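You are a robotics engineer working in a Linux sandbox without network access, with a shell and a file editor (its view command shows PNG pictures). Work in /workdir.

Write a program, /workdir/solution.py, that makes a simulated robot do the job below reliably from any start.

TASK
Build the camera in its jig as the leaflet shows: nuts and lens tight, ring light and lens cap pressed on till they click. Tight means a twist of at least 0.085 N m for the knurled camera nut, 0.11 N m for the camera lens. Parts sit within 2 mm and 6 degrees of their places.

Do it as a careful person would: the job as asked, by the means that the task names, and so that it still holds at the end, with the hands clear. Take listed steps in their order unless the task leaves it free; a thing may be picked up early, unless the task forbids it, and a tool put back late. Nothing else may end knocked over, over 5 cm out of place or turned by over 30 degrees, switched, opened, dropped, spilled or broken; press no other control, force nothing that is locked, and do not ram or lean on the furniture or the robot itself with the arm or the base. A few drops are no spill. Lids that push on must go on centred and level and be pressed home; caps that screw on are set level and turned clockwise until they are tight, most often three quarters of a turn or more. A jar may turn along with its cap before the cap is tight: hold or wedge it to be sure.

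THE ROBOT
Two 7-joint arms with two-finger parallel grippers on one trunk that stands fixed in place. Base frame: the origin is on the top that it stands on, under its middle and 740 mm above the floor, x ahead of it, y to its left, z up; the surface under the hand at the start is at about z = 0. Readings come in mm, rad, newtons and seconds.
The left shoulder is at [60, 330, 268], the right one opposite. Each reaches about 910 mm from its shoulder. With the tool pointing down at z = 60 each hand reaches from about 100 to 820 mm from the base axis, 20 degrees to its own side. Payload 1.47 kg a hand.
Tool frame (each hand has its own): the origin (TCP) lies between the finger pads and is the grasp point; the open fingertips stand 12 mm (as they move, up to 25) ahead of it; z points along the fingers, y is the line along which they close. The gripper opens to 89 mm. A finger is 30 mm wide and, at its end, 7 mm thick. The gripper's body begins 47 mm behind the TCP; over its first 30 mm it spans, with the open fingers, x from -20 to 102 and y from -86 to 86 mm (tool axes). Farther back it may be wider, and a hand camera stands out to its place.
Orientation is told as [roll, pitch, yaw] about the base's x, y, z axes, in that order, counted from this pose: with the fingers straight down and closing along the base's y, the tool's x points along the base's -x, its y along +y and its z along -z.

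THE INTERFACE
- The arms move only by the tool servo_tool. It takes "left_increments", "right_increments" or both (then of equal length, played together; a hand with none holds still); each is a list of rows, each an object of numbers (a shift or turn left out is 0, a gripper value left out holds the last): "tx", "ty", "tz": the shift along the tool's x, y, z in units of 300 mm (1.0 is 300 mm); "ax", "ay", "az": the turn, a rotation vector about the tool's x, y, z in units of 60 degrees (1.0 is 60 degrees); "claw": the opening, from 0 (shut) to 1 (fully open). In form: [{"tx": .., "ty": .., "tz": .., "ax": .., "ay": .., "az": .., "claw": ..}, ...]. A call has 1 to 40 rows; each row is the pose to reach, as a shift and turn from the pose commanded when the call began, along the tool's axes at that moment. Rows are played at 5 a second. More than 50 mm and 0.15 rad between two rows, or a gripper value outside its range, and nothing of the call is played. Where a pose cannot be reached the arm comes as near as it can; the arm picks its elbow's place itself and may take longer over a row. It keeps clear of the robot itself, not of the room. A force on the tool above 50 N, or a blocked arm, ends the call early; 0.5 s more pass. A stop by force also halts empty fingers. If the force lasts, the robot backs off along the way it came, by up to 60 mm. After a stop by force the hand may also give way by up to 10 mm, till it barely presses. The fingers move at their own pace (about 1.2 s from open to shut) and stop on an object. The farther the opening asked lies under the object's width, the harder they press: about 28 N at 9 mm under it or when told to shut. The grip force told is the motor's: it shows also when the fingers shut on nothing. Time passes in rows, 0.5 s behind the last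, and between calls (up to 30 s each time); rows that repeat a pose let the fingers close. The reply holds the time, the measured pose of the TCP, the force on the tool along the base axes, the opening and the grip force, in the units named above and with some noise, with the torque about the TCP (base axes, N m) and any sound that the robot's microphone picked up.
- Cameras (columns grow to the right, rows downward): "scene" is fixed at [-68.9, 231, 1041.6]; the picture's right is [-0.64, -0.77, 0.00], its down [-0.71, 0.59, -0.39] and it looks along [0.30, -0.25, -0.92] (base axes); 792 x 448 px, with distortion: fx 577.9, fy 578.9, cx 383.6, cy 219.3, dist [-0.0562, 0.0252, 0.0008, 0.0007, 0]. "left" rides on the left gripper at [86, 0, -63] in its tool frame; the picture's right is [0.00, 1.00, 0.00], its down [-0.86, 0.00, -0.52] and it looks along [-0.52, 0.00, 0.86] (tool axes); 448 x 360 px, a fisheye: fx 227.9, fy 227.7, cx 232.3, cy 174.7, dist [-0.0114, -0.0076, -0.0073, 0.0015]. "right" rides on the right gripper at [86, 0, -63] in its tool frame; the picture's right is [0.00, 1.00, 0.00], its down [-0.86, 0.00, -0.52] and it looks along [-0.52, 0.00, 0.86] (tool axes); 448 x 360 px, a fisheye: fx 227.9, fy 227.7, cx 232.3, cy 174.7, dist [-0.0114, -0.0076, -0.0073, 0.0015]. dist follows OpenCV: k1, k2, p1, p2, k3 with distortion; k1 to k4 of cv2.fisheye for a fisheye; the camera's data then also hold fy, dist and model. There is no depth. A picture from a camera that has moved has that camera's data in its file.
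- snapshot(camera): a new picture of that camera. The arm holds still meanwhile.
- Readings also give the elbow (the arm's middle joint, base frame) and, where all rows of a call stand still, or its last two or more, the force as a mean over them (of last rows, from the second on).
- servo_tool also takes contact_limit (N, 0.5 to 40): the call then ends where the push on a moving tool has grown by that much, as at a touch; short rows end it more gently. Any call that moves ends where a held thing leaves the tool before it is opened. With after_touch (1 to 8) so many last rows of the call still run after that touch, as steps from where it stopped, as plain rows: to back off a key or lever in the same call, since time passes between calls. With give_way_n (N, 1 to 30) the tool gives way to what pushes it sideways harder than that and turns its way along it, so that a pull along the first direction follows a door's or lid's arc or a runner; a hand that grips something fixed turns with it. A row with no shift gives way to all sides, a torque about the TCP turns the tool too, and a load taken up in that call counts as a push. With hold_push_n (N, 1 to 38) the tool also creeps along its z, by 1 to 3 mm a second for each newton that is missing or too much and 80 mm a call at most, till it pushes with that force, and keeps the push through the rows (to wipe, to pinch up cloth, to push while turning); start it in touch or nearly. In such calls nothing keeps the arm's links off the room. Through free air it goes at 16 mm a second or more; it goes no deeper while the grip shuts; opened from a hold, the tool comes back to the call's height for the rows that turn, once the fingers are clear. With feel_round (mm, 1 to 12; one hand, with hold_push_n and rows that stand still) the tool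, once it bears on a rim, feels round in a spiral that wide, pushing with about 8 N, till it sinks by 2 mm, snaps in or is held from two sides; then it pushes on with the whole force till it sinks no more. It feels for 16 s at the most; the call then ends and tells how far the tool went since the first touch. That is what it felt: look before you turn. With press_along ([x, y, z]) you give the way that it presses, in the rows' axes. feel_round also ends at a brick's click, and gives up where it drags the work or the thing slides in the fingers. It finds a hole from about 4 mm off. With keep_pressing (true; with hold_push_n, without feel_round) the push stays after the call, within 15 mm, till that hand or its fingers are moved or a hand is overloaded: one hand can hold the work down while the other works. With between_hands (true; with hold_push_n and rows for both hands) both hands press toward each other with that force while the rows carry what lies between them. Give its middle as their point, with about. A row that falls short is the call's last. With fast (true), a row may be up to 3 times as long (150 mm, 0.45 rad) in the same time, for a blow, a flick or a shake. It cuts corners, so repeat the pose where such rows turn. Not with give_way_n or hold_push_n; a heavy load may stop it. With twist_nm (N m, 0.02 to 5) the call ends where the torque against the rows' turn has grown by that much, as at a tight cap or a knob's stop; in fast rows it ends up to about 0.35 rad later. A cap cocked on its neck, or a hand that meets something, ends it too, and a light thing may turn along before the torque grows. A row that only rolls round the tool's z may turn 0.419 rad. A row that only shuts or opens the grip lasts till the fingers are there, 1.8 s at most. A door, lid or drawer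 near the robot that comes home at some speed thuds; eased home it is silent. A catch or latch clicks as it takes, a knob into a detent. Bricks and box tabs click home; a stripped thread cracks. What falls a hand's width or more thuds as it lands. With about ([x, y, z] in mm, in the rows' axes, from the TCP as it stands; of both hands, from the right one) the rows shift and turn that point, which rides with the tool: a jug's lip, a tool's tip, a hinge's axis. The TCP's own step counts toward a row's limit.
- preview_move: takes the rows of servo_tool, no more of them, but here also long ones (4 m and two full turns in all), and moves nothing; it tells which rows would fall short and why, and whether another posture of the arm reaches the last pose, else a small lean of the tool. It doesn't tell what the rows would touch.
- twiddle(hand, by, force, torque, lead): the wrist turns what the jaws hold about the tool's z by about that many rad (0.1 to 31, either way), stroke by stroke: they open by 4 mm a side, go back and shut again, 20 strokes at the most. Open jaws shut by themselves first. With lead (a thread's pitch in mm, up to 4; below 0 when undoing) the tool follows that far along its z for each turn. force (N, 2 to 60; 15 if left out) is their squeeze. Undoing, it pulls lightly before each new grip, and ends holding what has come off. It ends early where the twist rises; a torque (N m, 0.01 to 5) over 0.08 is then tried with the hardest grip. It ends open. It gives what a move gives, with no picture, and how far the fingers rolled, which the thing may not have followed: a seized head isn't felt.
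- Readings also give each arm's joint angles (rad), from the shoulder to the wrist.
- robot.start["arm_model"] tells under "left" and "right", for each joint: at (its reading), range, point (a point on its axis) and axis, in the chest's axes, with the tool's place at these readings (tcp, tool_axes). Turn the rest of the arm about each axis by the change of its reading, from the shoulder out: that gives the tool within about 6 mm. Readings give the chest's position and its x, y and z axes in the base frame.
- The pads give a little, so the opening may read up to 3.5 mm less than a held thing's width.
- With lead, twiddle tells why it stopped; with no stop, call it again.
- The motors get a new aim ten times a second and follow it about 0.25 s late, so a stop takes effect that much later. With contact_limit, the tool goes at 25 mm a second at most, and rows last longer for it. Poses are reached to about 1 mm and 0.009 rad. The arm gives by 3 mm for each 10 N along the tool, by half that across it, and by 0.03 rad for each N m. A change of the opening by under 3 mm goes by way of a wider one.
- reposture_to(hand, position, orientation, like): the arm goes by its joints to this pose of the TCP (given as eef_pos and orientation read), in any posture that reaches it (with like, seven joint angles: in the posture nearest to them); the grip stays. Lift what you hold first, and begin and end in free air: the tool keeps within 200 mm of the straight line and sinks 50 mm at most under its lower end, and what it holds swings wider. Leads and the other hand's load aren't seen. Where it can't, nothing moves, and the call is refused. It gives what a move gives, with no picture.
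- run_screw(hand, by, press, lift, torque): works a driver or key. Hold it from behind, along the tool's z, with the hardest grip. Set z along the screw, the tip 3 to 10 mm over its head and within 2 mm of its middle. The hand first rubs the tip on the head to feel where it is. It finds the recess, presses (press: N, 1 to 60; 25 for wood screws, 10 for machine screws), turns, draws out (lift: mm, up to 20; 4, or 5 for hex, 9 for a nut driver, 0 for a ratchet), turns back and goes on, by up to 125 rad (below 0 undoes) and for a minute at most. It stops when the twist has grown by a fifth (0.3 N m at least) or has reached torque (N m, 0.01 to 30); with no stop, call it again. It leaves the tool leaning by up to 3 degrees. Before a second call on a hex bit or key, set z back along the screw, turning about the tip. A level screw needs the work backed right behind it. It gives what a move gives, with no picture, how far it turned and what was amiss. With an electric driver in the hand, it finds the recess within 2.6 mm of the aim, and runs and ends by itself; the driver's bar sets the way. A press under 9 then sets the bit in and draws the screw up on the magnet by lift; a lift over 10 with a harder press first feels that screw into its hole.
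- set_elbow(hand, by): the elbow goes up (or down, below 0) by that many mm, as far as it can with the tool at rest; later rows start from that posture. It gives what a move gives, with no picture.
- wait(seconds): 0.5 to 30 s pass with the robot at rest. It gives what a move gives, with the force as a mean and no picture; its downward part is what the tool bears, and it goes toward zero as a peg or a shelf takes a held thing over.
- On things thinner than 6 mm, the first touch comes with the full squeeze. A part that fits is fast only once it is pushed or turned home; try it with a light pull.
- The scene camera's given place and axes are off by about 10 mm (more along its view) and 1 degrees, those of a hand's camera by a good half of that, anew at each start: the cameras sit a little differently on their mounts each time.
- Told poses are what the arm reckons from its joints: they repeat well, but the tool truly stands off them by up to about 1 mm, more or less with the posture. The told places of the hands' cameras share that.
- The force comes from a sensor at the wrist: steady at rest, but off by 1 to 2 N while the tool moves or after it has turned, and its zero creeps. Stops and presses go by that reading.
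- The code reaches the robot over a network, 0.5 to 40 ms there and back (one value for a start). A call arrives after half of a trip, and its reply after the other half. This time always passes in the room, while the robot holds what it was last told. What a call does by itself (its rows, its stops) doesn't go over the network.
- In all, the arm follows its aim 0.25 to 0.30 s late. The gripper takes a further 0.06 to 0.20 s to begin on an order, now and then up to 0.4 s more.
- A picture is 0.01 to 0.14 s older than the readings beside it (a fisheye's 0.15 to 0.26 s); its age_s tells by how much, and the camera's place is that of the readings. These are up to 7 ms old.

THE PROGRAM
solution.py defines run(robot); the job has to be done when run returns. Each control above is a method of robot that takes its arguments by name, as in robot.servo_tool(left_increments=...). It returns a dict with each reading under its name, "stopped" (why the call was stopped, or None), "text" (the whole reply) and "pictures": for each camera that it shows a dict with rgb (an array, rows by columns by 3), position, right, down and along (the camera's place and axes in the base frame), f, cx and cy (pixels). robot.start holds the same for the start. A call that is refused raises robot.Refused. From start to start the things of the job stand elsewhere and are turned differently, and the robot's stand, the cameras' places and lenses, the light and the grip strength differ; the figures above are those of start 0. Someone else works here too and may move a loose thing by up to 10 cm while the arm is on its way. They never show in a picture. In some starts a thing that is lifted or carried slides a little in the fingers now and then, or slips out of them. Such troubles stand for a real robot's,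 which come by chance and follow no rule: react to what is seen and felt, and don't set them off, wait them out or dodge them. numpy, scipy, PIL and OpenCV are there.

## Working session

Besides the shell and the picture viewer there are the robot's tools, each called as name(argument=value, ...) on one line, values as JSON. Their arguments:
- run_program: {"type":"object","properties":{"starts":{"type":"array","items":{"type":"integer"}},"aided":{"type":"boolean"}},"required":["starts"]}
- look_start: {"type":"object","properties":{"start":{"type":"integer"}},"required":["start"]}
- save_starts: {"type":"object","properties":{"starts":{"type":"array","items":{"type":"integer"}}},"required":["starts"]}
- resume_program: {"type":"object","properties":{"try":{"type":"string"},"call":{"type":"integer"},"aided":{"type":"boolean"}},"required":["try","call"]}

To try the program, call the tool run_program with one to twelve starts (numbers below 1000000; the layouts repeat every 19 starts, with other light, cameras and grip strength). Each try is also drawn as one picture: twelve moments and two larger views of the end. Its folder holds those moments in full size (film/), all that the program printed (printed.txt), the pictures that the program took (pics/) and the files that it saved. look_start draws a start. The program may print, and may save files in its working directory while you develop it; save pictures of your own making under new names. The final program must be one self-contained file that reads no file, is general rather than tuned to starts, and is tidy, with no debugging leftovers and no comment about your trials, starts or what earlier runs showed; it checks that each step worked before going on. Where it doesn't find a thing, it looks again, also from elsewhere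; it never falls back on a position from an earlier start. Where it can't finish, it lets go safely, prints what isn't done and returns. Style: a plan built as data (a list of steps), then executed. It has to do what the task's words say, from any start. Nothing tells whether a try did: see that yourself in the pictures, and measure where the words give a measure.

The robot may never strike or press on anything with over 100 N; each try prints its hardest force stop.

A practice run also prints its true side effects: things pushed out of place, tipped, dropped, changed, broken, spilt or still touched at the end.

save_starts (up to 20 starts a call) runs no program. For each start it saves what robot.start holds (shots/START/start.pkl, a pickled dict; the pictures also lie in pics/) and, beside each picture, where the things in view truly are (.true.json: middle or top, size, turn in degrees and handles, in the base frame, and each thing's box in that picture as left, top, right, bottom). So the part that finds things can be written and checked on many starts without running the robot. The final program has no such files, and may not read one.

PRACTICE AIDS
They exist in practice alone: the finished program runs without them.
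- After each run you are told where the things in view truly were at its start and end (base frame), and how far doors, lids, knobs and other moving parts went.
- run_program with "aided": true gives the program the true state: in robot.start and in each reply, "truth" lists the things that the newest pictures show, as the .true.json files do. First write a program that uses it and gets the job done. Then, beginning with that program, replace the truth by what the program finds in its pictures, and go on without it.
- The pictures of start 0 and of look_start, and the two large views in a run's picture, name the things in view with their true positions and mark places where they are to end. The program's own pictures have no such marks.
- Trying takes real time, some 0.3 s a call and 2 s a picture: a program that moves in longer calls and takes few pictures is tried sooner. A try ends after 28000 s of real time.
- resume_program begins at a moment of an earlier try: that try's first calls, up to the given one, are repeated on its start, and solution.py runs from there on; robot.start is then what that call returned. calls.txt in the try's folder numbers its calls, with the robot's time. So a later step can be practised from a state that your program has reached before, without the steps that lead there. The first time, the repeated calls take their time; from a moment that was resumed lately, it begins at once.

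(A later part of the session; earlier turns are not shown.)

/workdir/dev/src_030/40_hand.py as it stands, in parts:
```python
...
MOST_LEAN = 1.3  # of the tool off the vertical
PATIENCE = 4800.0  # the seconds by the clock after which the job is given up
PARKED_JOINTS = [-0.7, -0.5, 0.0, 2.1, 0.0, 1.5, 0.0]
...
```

run_program(starts=[100,101,102,103,104,105,106,107,108,109,110,111])

```text
start 100: the program ran to its end; ended at 1297 s after 561 calls; force stops 0; side effects: none; picture: runs/030_start100/film.png
truly, at the start (base frame, mm): power board middle [417.0, 229.0, 21.0], turned -90.0 degrees; board spacer middle [466.0, 3.0, 8.0], turned -10.0 degrees; board spacer middle [205.0, 126.0, 8.0], turned -52.0 degrees; sensor board middle [417.0, 141.0, 18.0], turned -90.0 degrees; camera shell middle [343.0, 185.0, 22.0], turned -90.0 degrees; front plate middle [494.0, -323.0, 11.0], turned 64.0 degrees; infrared filter middle [249.0, -121.0, 6.0], turned 151.0 degrees; knurled camera nut middle [353.0, -123.0, 8.0], turned -115.0 degrees; knurled camera nut middle [324.0, -383.0, 8.0], turned 129.0 degrees; camera lens middle [151.0, -231.0, 25.0], turned -50.0 degrees; ring light middle [213.0, -16.0, 6.0], turned -98.0 degrees; lens cap middle [377.0, -276.0, 11.0], turned -105.0 degrees; camera optics tray middle [355.0, -225.0, 8.0], turned -90.0 degrees; camera board tray middle [355.0, 185.0, 8.0], turned -90.0 degrees; camera back middle [355.0, -20.0, 47.0], turned -90.0 degrees; camera jig middle [355.0, -20.0, 11.0], turned -90.0 degrees
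truly, at the end (base frame, mm): camera shell middle [356.0, -19.0, 45.0], turned -90.0 degrees; front plate middle [356.0, -19.0, 68.0], turned 90.0 degrees; infrared filter middle [356.0, -20.0, 77.0], turned -164.0 degrees; knurled camera nut middle [374.0, -38.0, 75.0], turned -90.0 degrees; knurled camera nut middle [336.0, -1.0, 75.0], turned 162.0 degrees; camera lens middle [356.0, -19.0, 93.0], turned -60.0 degrees; ring light middle [356.0, -19.0, 100.0], turned -113.0 degrees; lens cap middle [356.0, -19.0, 117.0], turned -75.0 degrees; yellow plug middle [315.0, -489.0, 7.0], turned 0.0 degrees; white lead middle [295.0, 537.0, 2.0]; yellow plug middle [275.0, -489.0, 7.0], turned 0.0 degrees; blue plug middle [240.0, -489.0, 7.0], turned 0.0 degrees; red lead middle [370.0, 537.0, 2.0]; yellow lead middle [295.0, -607.0, 2.0]; green lead middle [220.0, 537.0, 2.0]; blue plug middle [200.0, -489.0, 7.0], turned 0.0 degrees
The camera is built.

start 101: the program ran to its end; ended at 2526 s after 1140 calls; force stops 0; side effects: none; picture: runs/030_start101/film.png
truly, at the start (base frame, mm): power board middle [367.0, 279.0, 21.0], turned -90.0 degrees; board spacer middle [244.0, 304.0, 13.0], turned -109.0 degrees; board spacer middle [212.0, 212.0, 13.0], turned -112.0 degrees; sensor board middle [367.0, 191.0, 18.0], turned -90.0 degrees; camera shell middle [299.0, 187.0, 22.0], turned -178.0 degrees; front plate middle [181.0, 30.0, 7.0], turned 29.0 degrees; infrared filter middle [444.0, -254.0, 6.0], turned -105.0 degrees; knurled camera nut middle [141.0, 133.0, 8.0], turned -70.0 degrees; knurled camera nut middle [328.0, -317.0, 8.0], turned 163.0 degrees; camera lens middle [313.0, -208.0, 30.0], turned 57.0 degrees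; ring light middle [60.0, -207.0, 6.0], turned 3.0 degrees; lens cap middle [165.0, 76.0, 6.0], turned 163.0 degrees; camera leaflet middle [565.0, 0.0, 133.0], turned -89.0 degrees; camera back middle [305.0, 30.0, 47.0], turned -90.0 degrees; camera optics tray middle [305.0, -175.0, 8.0], turned -90.0 degrees; camera board tray middle [305.0, 235.0, 8.0], turned -90.0 degrees
truly, at the end (base frame, mm): camera shell middle [305.0, 30.0, 45.0], turned -179.0 degrees; front plate middle [306.0, 30.0, 68.0], turned 91.0 degrees; infrared filter middle [306.0, 30.0, 77.0], turned -107.0 degrees; knurled camera nut middle [324.0, 11.0, 75.0], turned -77.0 degrees; knurled camera nut middle [286.0, 49.0, 75.0], turned 158.0 degrees; camera lens middle [306.0, 30.0, 93.0], turned 88.0 degrees; ring light middle [181.0, -9.0, 6.0], turned 6.0 degrees; lens cap middle [165.0, 76.0, 6.0], turned 163.0 degrees; red plug middle [300.0, 469.0, 7.0], turned -180.0 degrees; yellow lead middle [245.0, -557.0, 2.0]; red lead middle [320.0, 587.0, 2.0]; red plug middle [340.0, 469.0, 7.0], turned -180.0 degrees; white plug middle [265.0, 469.0, 7.0], turned -180.0 degrees; white lead middle [245.0, 587.0, 2.0]; yellow plug middle [265.0, -439.0, 7.0], turned 0.0 degrees; white plug middle [225.0, 469.0, 7.0], turned -180.0 degrees
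Trying again: the right arm was stopped: stopped in row 20 (right hand): the held thing left the tool; the commanded pose is now the measured one.
Trying again: the left arm was stopped: stopped in row 5 (left hand): the held thing left the tool; the commanded pose is now the measured one.
Trying again: the right arm was stopped: stopped in row 8 (right hand): the held thing left the tool; the commanded pose is now the measured one.
Turning it over: the nut does not take its thread.
Trying again: the nut slid in the fingers.
Trying again: the nut slid in the fingers.
Trying again: the nut slid in the fingers.
Turning it over: the nut does not take its thread.
Trying again: the nut slid in the fingers.
Trying again: reposture_to was refused: it found no way there; nothing moved.
Trying again: the right arm was stopped: stopped in row 14 (right hand): the held thing left the tool; the commanded pose is now the measured one.
Stopped: the time is up. Not done: ring light, lens cap.

start 102: the program ran to its end; ended at 1442 s after 685 calls; force stops 0; side effects: none; picture: runs/030_start102/film.png
truly, at the start (base frame, mm): power board middle [374.0, 222.0, 21.0], turned -90.0 degrees; board spacer middle [288.0, 290.0, 8.0], turned -146.0 degrees; board spacer middle [231.0, 259.0, 13.0], turned -17.0 degrees; sensor board middle [374.0, 134.0, 18.0], turned -90.0 degrees; camera shell middle [370.0, 322.0, 17.0], turned 11.0 degrees; front plate middle [337.0, -244.0, 12.0], turned 90.0 degrees; infrared filter middle [201.0, -365.0, 6.0], turned 177.0 degrees; knurled camera nut middle [311.0, -328.0, 8.0], turned 18.0 degrees; knurled camera nut middle [339.0, -120.0, 8.0], turned -113.0 degrees; camera lens middle [122.0, -206.0, 25.0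], turned -138.0 degrees; ring light middle [159.0, -66.0, 6.0], turned -163.0 degrees; lens cap middle [400.0, -376.0, 6.0], turned 136.0 degrees; camera leaflet middle [546.0, 103.0, 133.0], turned -90.0 degrees; camera back middle [305.0, -20.0, 47.0], turned -90.0 degrees; camera jig middle [305.0, -20.0, 11.0], turned -90.0 degrees; camera board tray middle [312.0, 178.0, 8.0], turned -90.0 degrees
truly, at the end (base frame, mm): camera shell middle [306.0, -20.0, 45.0], turned 0.0 degrees; front plate middle [305.0, -20.0, 68.0], turned 90.0 degrees; knurled camera nut middle [286.0, -1.0, 75.0], turned -36.0 degrees; knurled camera nut middle [324.0, -39.0, 75.0], turned -123.0 degrees; camera lens middle [305.0, -20.0, 93.0], turned -136.0 degrees; ring light middle [305.0, -20.0, 100.0], turned -146.0 degrees; lens cap middle [305.0, -20.0, 117.0], turned -164.0 degrees; red lead middle [320.0, 537.0, 2.0]; yellow plug middle [265.0, -489.0, 7.0], turned 0.0 degrees; white lead middle [245.0, 537.0, 2.0]; yellow plug middle [225.0, -489.0, 7.0], turned 0.0 degrees; yellow lead middle [245.0, -607.0, 2.0]; red plug middle [300.0, 419.0, 7.0], turned -180.0 degrees; red plug middle [340.0, 419.0, 7.0], turned -180.0 degrees; white plug middle [265.0, 419.0, 7.0], turned -180.0 degrees; blue plug middle [190.0, -489.0, 7.0], turned 0.0 degrees
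Trying again: the fingers did not close on the spacer.
The camera is built.

start 103: the program ran to its end; ended at 1363 s after 607 calls; force stops 0; side effects: none; picture: runs/030_start103/film.png
truly, at the start (base frame, mm): power board middle [367.0, 279.0, 21.0], turned -90.0 degrees; board spacer middle [273.0, 121.0, 8.0], turned -109.0 degrees; board spacer middle [471.0, 357.0, 8.0], turned 69.0 degrees; sensor board middle [367.0, 191.0, 18.0], turned -90.0 degrees; camera shell middle [388.0, 368.0, 17.0], turned 64.0 degrees; front plate middle [192.0, -53.0, 11.0], turned 176.0 degrees; infrared filter middle [133.0, 44.0, 6.0], turned 46.0 degrees; knurled camera nut middle [382.0, -104.0, 13.0], turned -78.0 degrees; knurled camera nut middle [105.0, -130.0, 8.0], turned -116.0 degrees; camera lens middle [38.0, -186.0, 25.0], turned -148.0 degrees; ring light middle [228.0, -295.0, 6.0], turned -61.0 degrees; lens cap middle [238.0, -159.0, 11.0], turned 68.0 degrees; camera leaflet middle [565.0, 4.0, 133.0], turned -90.0 degrees; red plug middle [340.0, 469.0, 7.0], turned -180.0 degrees; red plug middle [300.0, 469.0, 7.0], turned -180.0 degrees; camera back middle [305.0, 30.0, 47.0], turned -90.0 degrees
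truly, at the end (base frame, mm): camera shell middle [306.0, 30.0, 45.0], turned 90.0 degrees; front plate middle [306.0, 30.0, 68.0], turned 90.0 degrees; knurled camera nut middle [324.0, 11.0, 75.0], turned -146.0 degrees; knurled camera nut middle [286.0, 49.0, 75.0], turned -157.0 degrees; camera lens middle [306.0, 30.0, 93.0], turned -145.0 degrees; ring light middle [306.0, 30.0, 100.0], turned -76.0 degrees; lens cap middle [306.0, 30.0, 117.0], turned 68.0 degrees; red plug middle [300.0, 469.0, 7.0], turned -180.0 degrees; red lead middle [320.0, 587.0, 2.0]; red plug middle [340.0, 469.0, 7.0], turned -180.0 degrees; white plug middle [265.0, 469.0, 7.0], turned -180.0 degrees; yellow lead middle [245.0, -557.0, 2.0]; white lead middle [245.0, 587.0, 2.0]; white plug middle [225.0, 469.0, 7.0], turned -180.0 degrees; yellow plug middle [265.0, -439.0, 7.0], turned 0.0 degrees; yellow plug middle [225.0, -439.0, 7.0], turned 0.0 degrees
Trying again: the fingers did not close on the infrared filter.
The camera is built.

start 104: the program ran to its end; ended at 1277 s after 558 calls; force stops 0; side effects: none; picture: runs/030_start104/film.png
truly, at the start (base frame, mm): power board middle [415.0, 239.0, 21.0], turned -89.0 degrees; board spacer middle [370.0, 358.0, 8.0], turned 41.0 degrees; board spacer middle [402.0, 77.0, 8.0], turned -160.0 degrees; sensor board middle [418.0, 151.0, 18.0], turned -89.0 degrees; camera shell middle [242.0, -17.0, 17.0], turned 130.0 degrees; front plate middle [309.0, -346.0, 12.0], turned 38.0 degrees; infrared filter middle [327.0, -184.0, 11.0], turned -93.0 degrees; knurled camera nut middle [411.0, -397.0, 8.0], turned -159.0 degrees; knurled camera nut middle [170.0, 17.0, 8.0], turned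 74.0 degrees; camera lens middle [222.0, -268.0, 25.0], turned -129.0 degrees; ring light middle [428.0, -249.0, 11.0], turned -85.0 degrees; lens cap middle [182.0, -210.0, 6.0], turned 88.0 degrees; camera optics tray middle [355.0, -225.0, 8.0], turned -90.0 degrees; camera board tray middle [354.0, 193.0, 8.0], turned -89.0 degrees; camera back middle [355.0, -20.0, 47.0], turned -90.0 degrees; camera jig middle [355.0, -20.0, 11.0], turned -90.0 degrees
truly, at the end (base frame, mm): power board middle [356.0, -20.0, 41.0], turned -90.0 degrees; board spacer middle [374.0, -38.0, 45.0], turned -175.0 degrees; sensor board middle [356.0, -20.0, 56.0], turned -90.0 degrees; camera shell middle [356.0, -20.0, 45.0], turned 90.0 degrees; front plate middle [356.0, -20.0, 68.0], turned 90.0 degrees; infrared filter middle [356.0, -20.0, 77.0], turned 12.0 degrees; knurled camera nut middle [336.0, -1.0, 75.0], turned -122.0 degrees; knurled camera nut middle [374.0, -39.0, 75.0], turned 22.0 degrees; camera lens middle [356.0, -20.0, 93.0], turned -81.0 degrees; ring light middle [356.0, -20.0, 100.0], turned -55.0 degrees; lens cap middle [356.0, -19.0, 117.0], turned 73.0 degrees; yellow plug middle [315.0, -489.0, 7.0], turned 0.0 degrees; yellow plug middle [275.0, -489.0, 7.0], turned 0.0 degrees; white lead middle [295.0, 537.0, 2.0]; blue plug middle [240.0, -489.0, 7.0], turned 0.0 degrees; yellow lead middle [295.0, -607.0, 2.0]
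The camera is built.

start 105: the program ran to its end; ended at 1235 s after 543 calls; force stops 0; side effects: none; picture: runs/030_start105/film.png
truly, at the start (base frame, mm): power board middle [371.0, 196.0, 21.0], turned -91.0 degrees; board spacer middle [325.0, 30.0, 8.0], turned -125.0 degrees; board spacer middle [320.0, 104.0, 13.0], turned 17.0 degrees; sensor board middle [369.0, 108.0, 18.0], turned -91.0 degrees; camera shell middle [261.0, 198.0, 22.0], turned -80.0 degrees; front plate middle [236.0, -271.0, 12.0], turned -85.0 degrees; infrared filter middle [412.0, -168.0, 6.0], turned -41.0 degrees; knurled camera nut middle [182.0, -306.0, 8.0], turned -5.0 degrees; knurled camera nut middle [130.0, -16.0, 8.0], turned -169.0 degrees; camera lens middle [186.0, -148.0, 25.0], turned -77.0 degrees; ring light middle [107.0, -87.0, 6.0], turned 92.0 degrees; lens cap middle [328.0, -418.0, 6.0], turned 65.0 degrees; camera leaflet middle [562.0, 22.0, 133.0], turned -87.0 degrees; camera board tray middle [308.0, 153.0, 8.0], turned -91.0 degrees; camera back middle [305.0, -70.0, 47.0], turned -90.0 degrees; camera optics tray middle [305.0, -275.0, 8.0], turned -90.0 degrees
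truly, at the end (base frame, mm): sensor board middle [305.0, -70.0, 56.0], turned -89.0 degrees; camera shell middle [306.0, -70.0, 45.0], turned -90.0 degrees; front plate middle [306.0, -70.0, 68.0], turned -90.0 degrees; infrared filter middle [306.0, -70.0, 77.0], turned 19.0 degrees; knurled camera nut middle [286.0, -51.0, 75.0], turned 30.0 degrees; knurled camera nut middle [324.0, -89.0, 75.0], turned -162.0 degrees; camera lens middle [306.0, -70.0, 93.0], turned -149.0 degrees; ring light middle [306.0, -70.0, 100.0], turned 66.0 degrees; lens cap middle [306.0, -70.0, 116.0], turned 124.0 degrees; yellow plug middle [265.0, -539.0, 7.0], turned 0.0 degrees; red lead middle [320.0, 487.0, 2.0]; yellow plug middle [225.0, -539.0, 7.0], turned 0.0 degrees; white lead middle [245.0, 487.0, 2.0]; blue plug middle [190.0, -539.0, 7.0], turned 0.0 degrees; yellow lead middle [245.0, -657.0, 2.0]; green lead middle [170.0, 487.0, 2.0]
Trying again: the sensor board slipped out of the fingers.
The camera is built.

start 106: the program ran to its end; ended at 1260 s after 541 calls; force stops 0; side effects: none; picture: runs/030_start106/film.png
truly, at the start (base frame, mm): power board middle [409.0, 331.0, 21.0], turned -84.0 degrees; board spacer middle [342.0, -9.0, 8.0], turned -176.0 degrees; board spacer middle [357.0, 411.0, 8.0], turned -56.0 degrees; sensor board middle [418.0, 243.0, 18.0], turned -84.0 degrees; camera shell middle [340.0, 280.0, 22.0], turned -84.0 degrees; front plate middle [305.0, -205.0, 15.0], turned 58.0 degrees; infrared filter middle [140.0, -199.0, 6.0], turned 118.0 degrees; knurled camera nut middle [446.0, -76.0, 13.0], turned -57.0 degrees; knurled camera nut middle [442.0, 63.0, 8.0], turned -68.0 degrees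; camera lens middle [248.0, 112.0, 25.0], turned 156.0 degrees; ring light middle [206.0, -83.0, 6.0], turned 93.0 degrees; lens cap middle [477.0, 3.0, 6.0], turned -170.0 degrees; camera leaflet middle [627.0, 166.0, 133.0], turned -92.0 degrees; camera back middle [355.0, 80.0, 47.0], turned -90.0 degrees; camera board tray middle [352.0, 281.0, 8.0], turned -84.0 degrees; camera jig middle [355.0, 80.0, 11.0], turned -90.0 degrees
truly, at the end (base frame, mm): camera shell middle [356.0, 80.0, 45.0], turned -90.0 degrees; front plate middle [356.0, 79.0, 68.0], turned 90.0 degrees; knurled camera nut middle [336.0, 99.0, 75.0], turned -29.0 degrees; knurled camera nut middle [374.0, 61.0, 75.0], turned -102.0 degrees; camera lens middle [356.0, 79.0, 93.0], turned 158.0 degrees; ring light middle [356.0, 79.0, 100.0], turned 63.0 degrees; lens cap middle [356.0, 79.0, 116.0], turned -79.0 degrees; white plug middle [315.0, 519.0, 7.0], turned -180.0 degrees; white plug middle [275.0, 519.0, 7.0], turned 180.0 degrees; yellow lead middle [295.0, -507.0, 2.0]; red plug middle [350.0, 519.0, 7.0], turned 180.0 degrees; green plug middle [240.0, 519.0, 7.0], turned -180.0 degrees; red plug middle [390.0, 519.0, 7.0], turned -180.0 degrees; blue lead middle [220.0, -507.0, 2.0]; green plug middle [200.0, 519.0, 7.0], turned 180.0 degrees; white lead middle [295.0, 637.0, 2.0]
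The camera is built.

start 107: the program ran to its end; ended at 1424 s after 620 calls; force stops 0; side effects: none; picture: runs/030_start107/film.png
truly, at the start (base frame, mm): power board middle [425.0, 251.0, 21.0], turned -88.0 degrees; board spacer middle [272.0, 63.0, 8.0], turned -83.0 degrees; board spacer middle [191.0, 157.0, 8.0], turned 58.0 degrees; sensor board middle [428.0, 163.0, 18.0], turned -88.0 degrees; camera shell middle [352.0, 204.0, 22.0], turned -88.0 degrees; front plate middle [318.0, -148.0, 14.0], turned -178.0 degrees; infrared filter middle [404.0, -230.0, 11.0], turned 162.0 degrees; knurled camera nut middle [208.0, -303.0, 8.0], turned -62.0 degrees; knurled camera nut middle [207.0, -179.0, 8.0], turned 46.0 degrees; camera lens middle [546.0, -284.0, 25.0], turned 143.0 degrees; ring light middle [456.0, -382.0, 6.0], turned -89.0 degrees; lens cap middle [246.0, -13.0, 6.0], turned 179.0 degrees; camera board tray middle [364.0, 204.0, 8.0], turned -88.0 degrees; camera optics tray middle [355.0, -225.0, 8.0], turned -90.0 degrees; camera back middle [355.0, -20.0, 47.0], turned -90.0 degrees; camera jig middle [355.0, -20.0, 11.0], turned -90.0 degrees
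truly, at the end (base frame, mm): sensor board middle [355.0, -19.0, 56.0], turned -90.0 degrees; camera shell middle [356.0, -20.0, 45.0], turned -90.0 degrees; front plate middle [356.0, -20.0, 68.0], turned -89.0 degrees; infrared filter middle [355.0, -20.0, 77.0], turned -78.0 degrees; knurled camera nut middle [336.0, -1.0, 75.0], turned -38.0 degrees; knurled camera nut middle [374.0, -38.0, 75.0], turned 37.0 degrees; camera lens middle [356.0, -20.0, 93.0], turned 118.0 degrees; ring light middle [356.0, -20.0, 100.0], turned -43.0 degrees; lens cap middle [356.0, -19.0, 117.0], turned 165.0 degrees; yellow plug middle [315.0, -489.0, 7.0], turned 0.0 degrees; yellow plug middle [275.0, -489.0, 7.0], turned 0.0 degrees; white lead middle [295.0, 537.0, 2.0]; blue plug middle [240.0, -489.0, 7.0], turned 0.0 degrees; yellow lead middle [295.0, -607.0, 2.0]; red lead middle [370.0, 537.0, 2.0]; green lead middle [220.0, 537.0, 2.0]
Trying again: the left arm was stopped: stopped in row 14 (left hand): the held thing left the tool; the commanded pose is now the measured one.
The camera is built.

start 108: the program ran to its end; ended at 1517 s after 604 calls; force stops 0; side effects: none; picture: runs/030_start108/film.png
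truly, at the start (base frame, mm): power board middle [402.0, 224.0, 21.0], turned -87.0 degrees; board spacer middle [395.0, 70.0, 6.0], turned -176.0 degrees; board spacer middle [438.0, 1.0, 8.0], turned -172.0 degrees; sensor board middle [407.0, 137.0, 18.0], turned -87.0 degrees; camera shell middle [276.0, 319.0, 17.0], turned 62.0 degrees; front plate middle [364.0, -345.0, 7.0], turned -179.0 degrees; infrared filter middle [311.0, -243.0, 11.0], turned -143.0 degrees; knurled camera nut middle [497.0, -291.0, 8.0], turned 140.0 degrees; knurled camera nut middle [448.0, -266.0, 13.0], turned 24.0 degrees; camera lens middle [166.0, -208.0, 25.0], turned -101.0 degrees; ring light middle [243.0, -60.0, 6.0], turned 5.0 degrees; lens cap middle [244.0, -365.0, 6.0], turned 13.0 degrees; camera optics tray middle [356.0, -222.0, 8.0], turned -90.0 degrees; camera board tray middle [342.0, 177.0, 8.0], turned -87.0 degrees; camera leaflet middle [630.0, -107.0, 133.0], turned -90.0 degrees; camera back middle [355.0, -20.0, 47.0], turned -90.0 degrees
truly, at the end (base frame, mm): sensor board middle [355.0, -20.0, 56.0], turned -89.0 degrees; camera shell middle [356.0, -20.0, 45.0], turned 90.0 degrees; front plate middle [356.0, -20.0, 68.0], turned -90.0 degrees; infrared filter middle [355.0, -20.0, 77.0], turned 7.0 degrees; knurled camera nut middle [336.0, -1.0, 75.0], turned -152.0 degrees; knurled camera nut middle [374.0, -39.0, 75.0], turned 31.0 degrees; camera lens middle [356.0, -20.0, 93.0], turned -128.0 degrees; ring light middle [356.0, -20.0, 100.0], turned -10.0 degrees; lens cap middle [356.0, -20.0, 117.0], turned 43.0 degrees; white lead middle [295.0, 537.0, 2.0]; yellow plug middle [315.0, -489.0, 7.0], turned 0.0 degrees; yellow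 plug middle [275.0, -489.0, 7.0], turned 0.0 degrees; red lead middle [370.0, 537.0, 2.0]; blue plug middle [240.0, -489.0, 7.0], turned 0.0 degrees; yellow lead middle [295.0, -607.0, 2.0]; green lead middle [220.0, 537.0, 2.0]
The camera is built.

start 109: the program ran to its end; ended at 1171 s after 529 calls; force stops 0; side effects: none; picture: runs/030_start109/film.png
truly, at the start (base frame, mm): power board middle [417.0, 129.0, 21.0], turned -90.0 degrees; board spacer middle [460.0, 206.0, 8.0], turned 166.0 degrees; board spacer middle [383.0, 223.0, 8.0], turned -125.0 degrees; sensor board middle [417.0, 41.0, 18.0], turned -90.0 degrees; camera shell middle [343.0, 85.0, 22.0], turned -90.0 degrees; front plate middle [409.0, -466.0, 7.0], turned -46.0 degrees; infrared filter middle [255.0, -181.0, 6.0], turned 19.0 degrees; knurled camera nut middle [401.0, -253.0, 13.0], turned -155.0 degrees; knurled camera nut middle [460.0, -100.0, 8.0], turned 108.0 degrees; camera lens middle [396.0, -330.0, 30.0], turned 35.0 degrees; ring light middle [252.0, -485.0, 6.0], turned 19.0 degrees; lens cap middle [332.0, -433.0, 6.0], turned 104.0 degrees; camera optics tray middle [355.0, -325.0, 8.0], turned -90.0 degrees; yellow plug middle [315.0, -589.0, 7.0], turned 0.0 degrees; camera leaflet middle [605.0, -152.0, 133.0], turned -94.0 degrees; yellow plug middle [275.0, -589.0, 7.0], turned 0.0 degrees
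truly, at the end (base frame, mm): power board middle [355.0, -120.0, 41.0], turned -90.0 degrees; board spacer middle [374.0, -138.0, 45.0], turned 109.0 degrees; board spacer middle [337.0, -101.0, 45.0], turned -176.0 degrees; sensor board middle [356.0, -120.0, 56.0], turned -90.0 degrees; camera shell middle [356.0, -120.0, 45.0], turned -90.0 degrees; front plate middle [356.0, -120.0, 68.0], turned -90.0 degrees; infrared filter middle [356.0, -120.0, 77.0], turned -26.0 degrees; knurled camera nut middle [336.0, -101.0, 75.0], turned -58.0 degrees; knurled camera nut middle [374.0, -139.0, 75.0], turned 57.0 degrees; camera lens middle [356.0, -120.0, 93.0], turned 65.0 degrees; ring light middle [356.0, -120.0, 100.0], turned 94.0 degrees; lens cap middle [356.0, -120.0, 116.0], turned -137.0 degrees; yellow plug middle [315.0, -589.0, 7.0], turned 0.0 degrees; yellow plug middle [275.0, -589.0, 7.0], turned 0.0 degrees; blue plug middle [240.0, -589.0, 7.0], turned 0.0 degrees; white lead middle [295.0, 437.0, 2.0]
The camera is built.

start 110: the program ran to its end; ended at 1756 s after 811 calls; force stops 0; side effects: none; picture: runs/030_start110/film.png
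truly, at the start (base frame, mm): power board middle [356.0, 163.0, 21.0], turned -87.0 degrees; board spacer middle [294.0, 259.0, 8.0], turned 33.0 degrees; board spacer middle [362.0, 259.0, 8.0], turned 149.0 degrees; sensor board middle [360.0, 76.0, 18.0], turned -87.0 degrees; camera shell middle [287.0, 128.0, 22.0], turned -174.0 degrees; front plate middle [170.0, -67.0, 7.0], turned -31.0 degrees; infrared filter middle [125.0, -188.0, 6.0], turned -175.0 degrees; knurled camera nut middle [300.0, -336.0, 13.0], turned 19.0 degrees; knurled camera nut middle [291.0, -162.0, 8.0], turned -96.0 degrees; camera lens middle [222.0, -425.0, 25.0], turned 112.0 degrees; ring light middle [450.0, -386.0, 6.0], turned -141.0 degrees; lens cap middle [405.0, -267.0, 11.0], turned 171.0 degrees; camera leaflet middle [571.0, -19.0, 133.0], turned -89.0 degrees; camera back middle [305.0, -70.0, 47.0], turned -90.0 degrees; camera board tray middle [296.0, 116.0, 8.0], turned -87.0 degrees; camera jig middle [305.0, -70.0, 11.0], turned -90.0 degrees
truly, at the end (base frame, mm): camera shell middle [306.0, -70.0, 45.0], turned -180.0 degrees; front plate middle [306.0, -71.0, 68.0], turned -90.0 degrees; infrared filter middle [306.0, -70.0, 77.0], turned -131.0 degrees; knurled camera nut middle [286.0, -51.0, 75.0], turned 41.0 degrees; knurled camera nut middle [324.0, -89.0, 75.0], turned -88.0 degrees; camera lens middle [306.0, -71.0, 93.0], turned 175.0 degrees; ring light middle [306.0, -71.0, 100.0], turned -83.0 degrees; lens cap middle [306.0, -71.0, 116.0], turned -130.0 degrees; yellow plug middle [265.0, -539.0, 7.0], turned 0.0 degrees; red lead middle [320.0, 487.0, 2.0]; yellow plug middle [225.0, -539.0, 7.0], turned 0.0 degrees; white lead middle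 [245.0, 487.0, 2.0]; blue plug middle [190.0, -539.0, 7.0], turned 0.0 degrees; yellow lead middle [245.0, -657.0, 2.0]; green lead middle [170.0, 487.0, 2.0]; blue plug middle [150.0, -539.0, 7.0], turned 0.0 degrees
Trying again: the left arm was stopped: stopped in row 18 (left hand): the held thing left the tool; the commanded pose is now the measured one.
Trying again: no way was found to take the spacer.
Trying again: the ring light slid in the fingers.
The camera is built.

start 111: the program ran to its end; ended at 1511 s after 692 calls; force stops 0; side effects: none; picture: runs/030_start111/film.png
truly, at the start (base frame, mm): power board middle [367.0, 279.0, 21.0], turned -90.0 degrees; board spacer middle [246.0, 316.0, 13.0], turned 81.0 degrees; board spacer middle [290.0, 158.0, 13.0], turned 157.0 degrees; sensor board middle [367.0, 191.0, 18.0], turned -90.0 degrees; camera shell middle [117.0, 213.0, 17.0], turned 18.0 degrees; front plate middle [162.0, 7.0, 7.0], turned -7.0 degrees; infrared filter middle [411.0, -333.0, 6.0], turned 144.0 degrees; knurled camera nut middle [284.0, -158.0, 13.0], turned -150.0 degrees; knurled camera nut middle [220.0, -218.0, 13.0], turned 163.0 degrees; camera lens middle [133.0, -234.0, 25.0], turned -129.0 degrees; ring light middle [133.0, 108.0, 6.0], turned 29.0 degrees; lens cap middle [483.0, -201.0, 6.0], turned 166.0 degrees; camera leaflet middle [555.0, 55.0, 133.0], turned -89.0 degrees; camera board tray middle [305.0, 235.0, 8.0], turned -90.0 degrees; camera back middle [305.0, 30.0, 47.0], turned -90.0 degrees; camera optics tray middle [294.0, -172.0, 8.0], turned -92.0 degrees
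truly, at the end (base frame, mm): camera shell middle [306.0, 30.0, 45.0], turned -180.0 degrees; front plate middle [306.0, 29.0, 68.0], turned -90.0 degrees; knurled camera nut middle [324.0, 11.0, 75.0], turned -158.0 degrees; knurled camera nut middle [286.0, 49.0, 75.0], turned 155.0 degrees; camera lens middle [306.0, 29.0, 93.0], turned -142.0 degrees; ring light middle [306.0, 29.0, 100.0], turned 59.0 degrees; lens cap middle [306.0, 29.0, 116.0], turned -119.0 degrees; red plug middle [300.0, 469.0, 7.0], turned -180.0 degrees; red lead middle [320.0, 587.0, 2.0]; red plug middle [340.0, 469.0, 7.0], turned -180.0 degrees; white plug middle [265.0, 469.0, 7.0], turned -180.0 degrees; yellow lead middle [245.0, -557.0, 2.0]; white lead middle [245.0, 587.0, 2.0]; white plug middle [225.0, 469.0, 7.0], turned 180.0 degrees; yellow plug middle [265.0, -439.0, 7.0], turned 0.0 degrees; yellow plug middle [225.0, -439.0, 7.0], turned 0.0 degrees
Trying again: the left arm was stopped: stopped in row 11 (left hand): the held thing left the tool; the commanded pose is now the measured one.
The camera is built.
```

```bash
cd /workdir/dev; sed -i 's/PATIENCE = 4800.0/PATIENCE = 21600.0/' src/40_hand.py; ./build.sh; diff sol_030.py ../solution.py; python3 -c "
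ns = {}; exec(open('/workdir/solution.py').read(), ns); print('loads', callable(ns['run']))"; awk 'length > 120' ../solution.py | wc -l; grep -c "open(\|pickle\|truth\|INJ" ../solution.py; grep -n "print(" ../solution.py | cut -c1-130
```

```text
931c931
< PATIENCE = 4800.0  # the seconds by the clock after which the job is given up
---
> PATIENCE = 21600.0  # the seconds by the clock after which the job is given up
loads True
0
0
1686:                print(f'Trying again: {setback}.')
1724:                print(f'Turning it over: {trouble}.')
1746:        print(f'Stopped: {reason}. Not done: {", ".join(step.part.name for step in PLAN[done:])}.')
1748:        print('The camera is built.')
```

View /workdir/runs/030_start110/film.png

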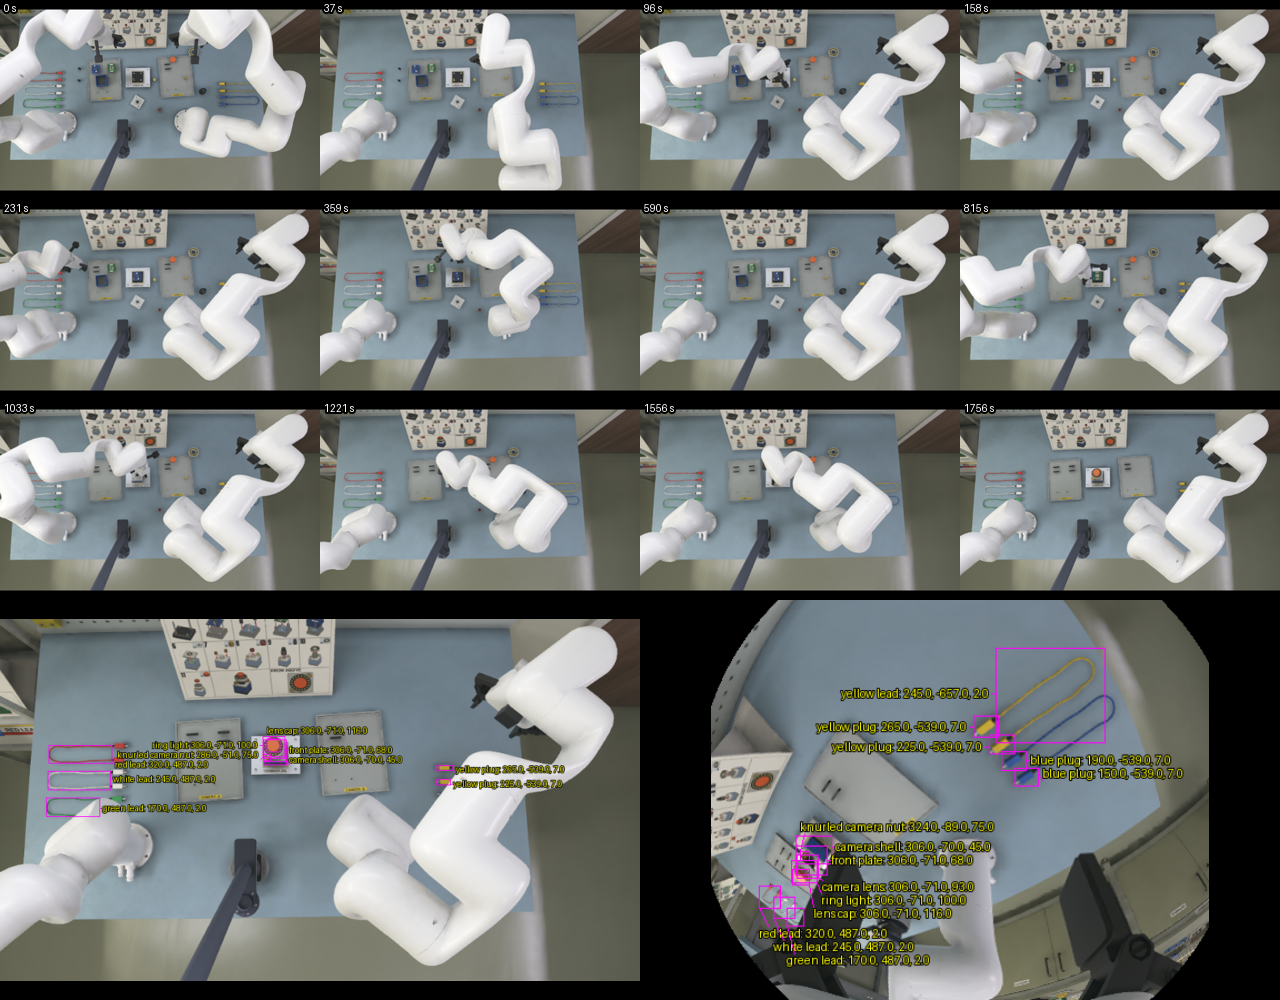

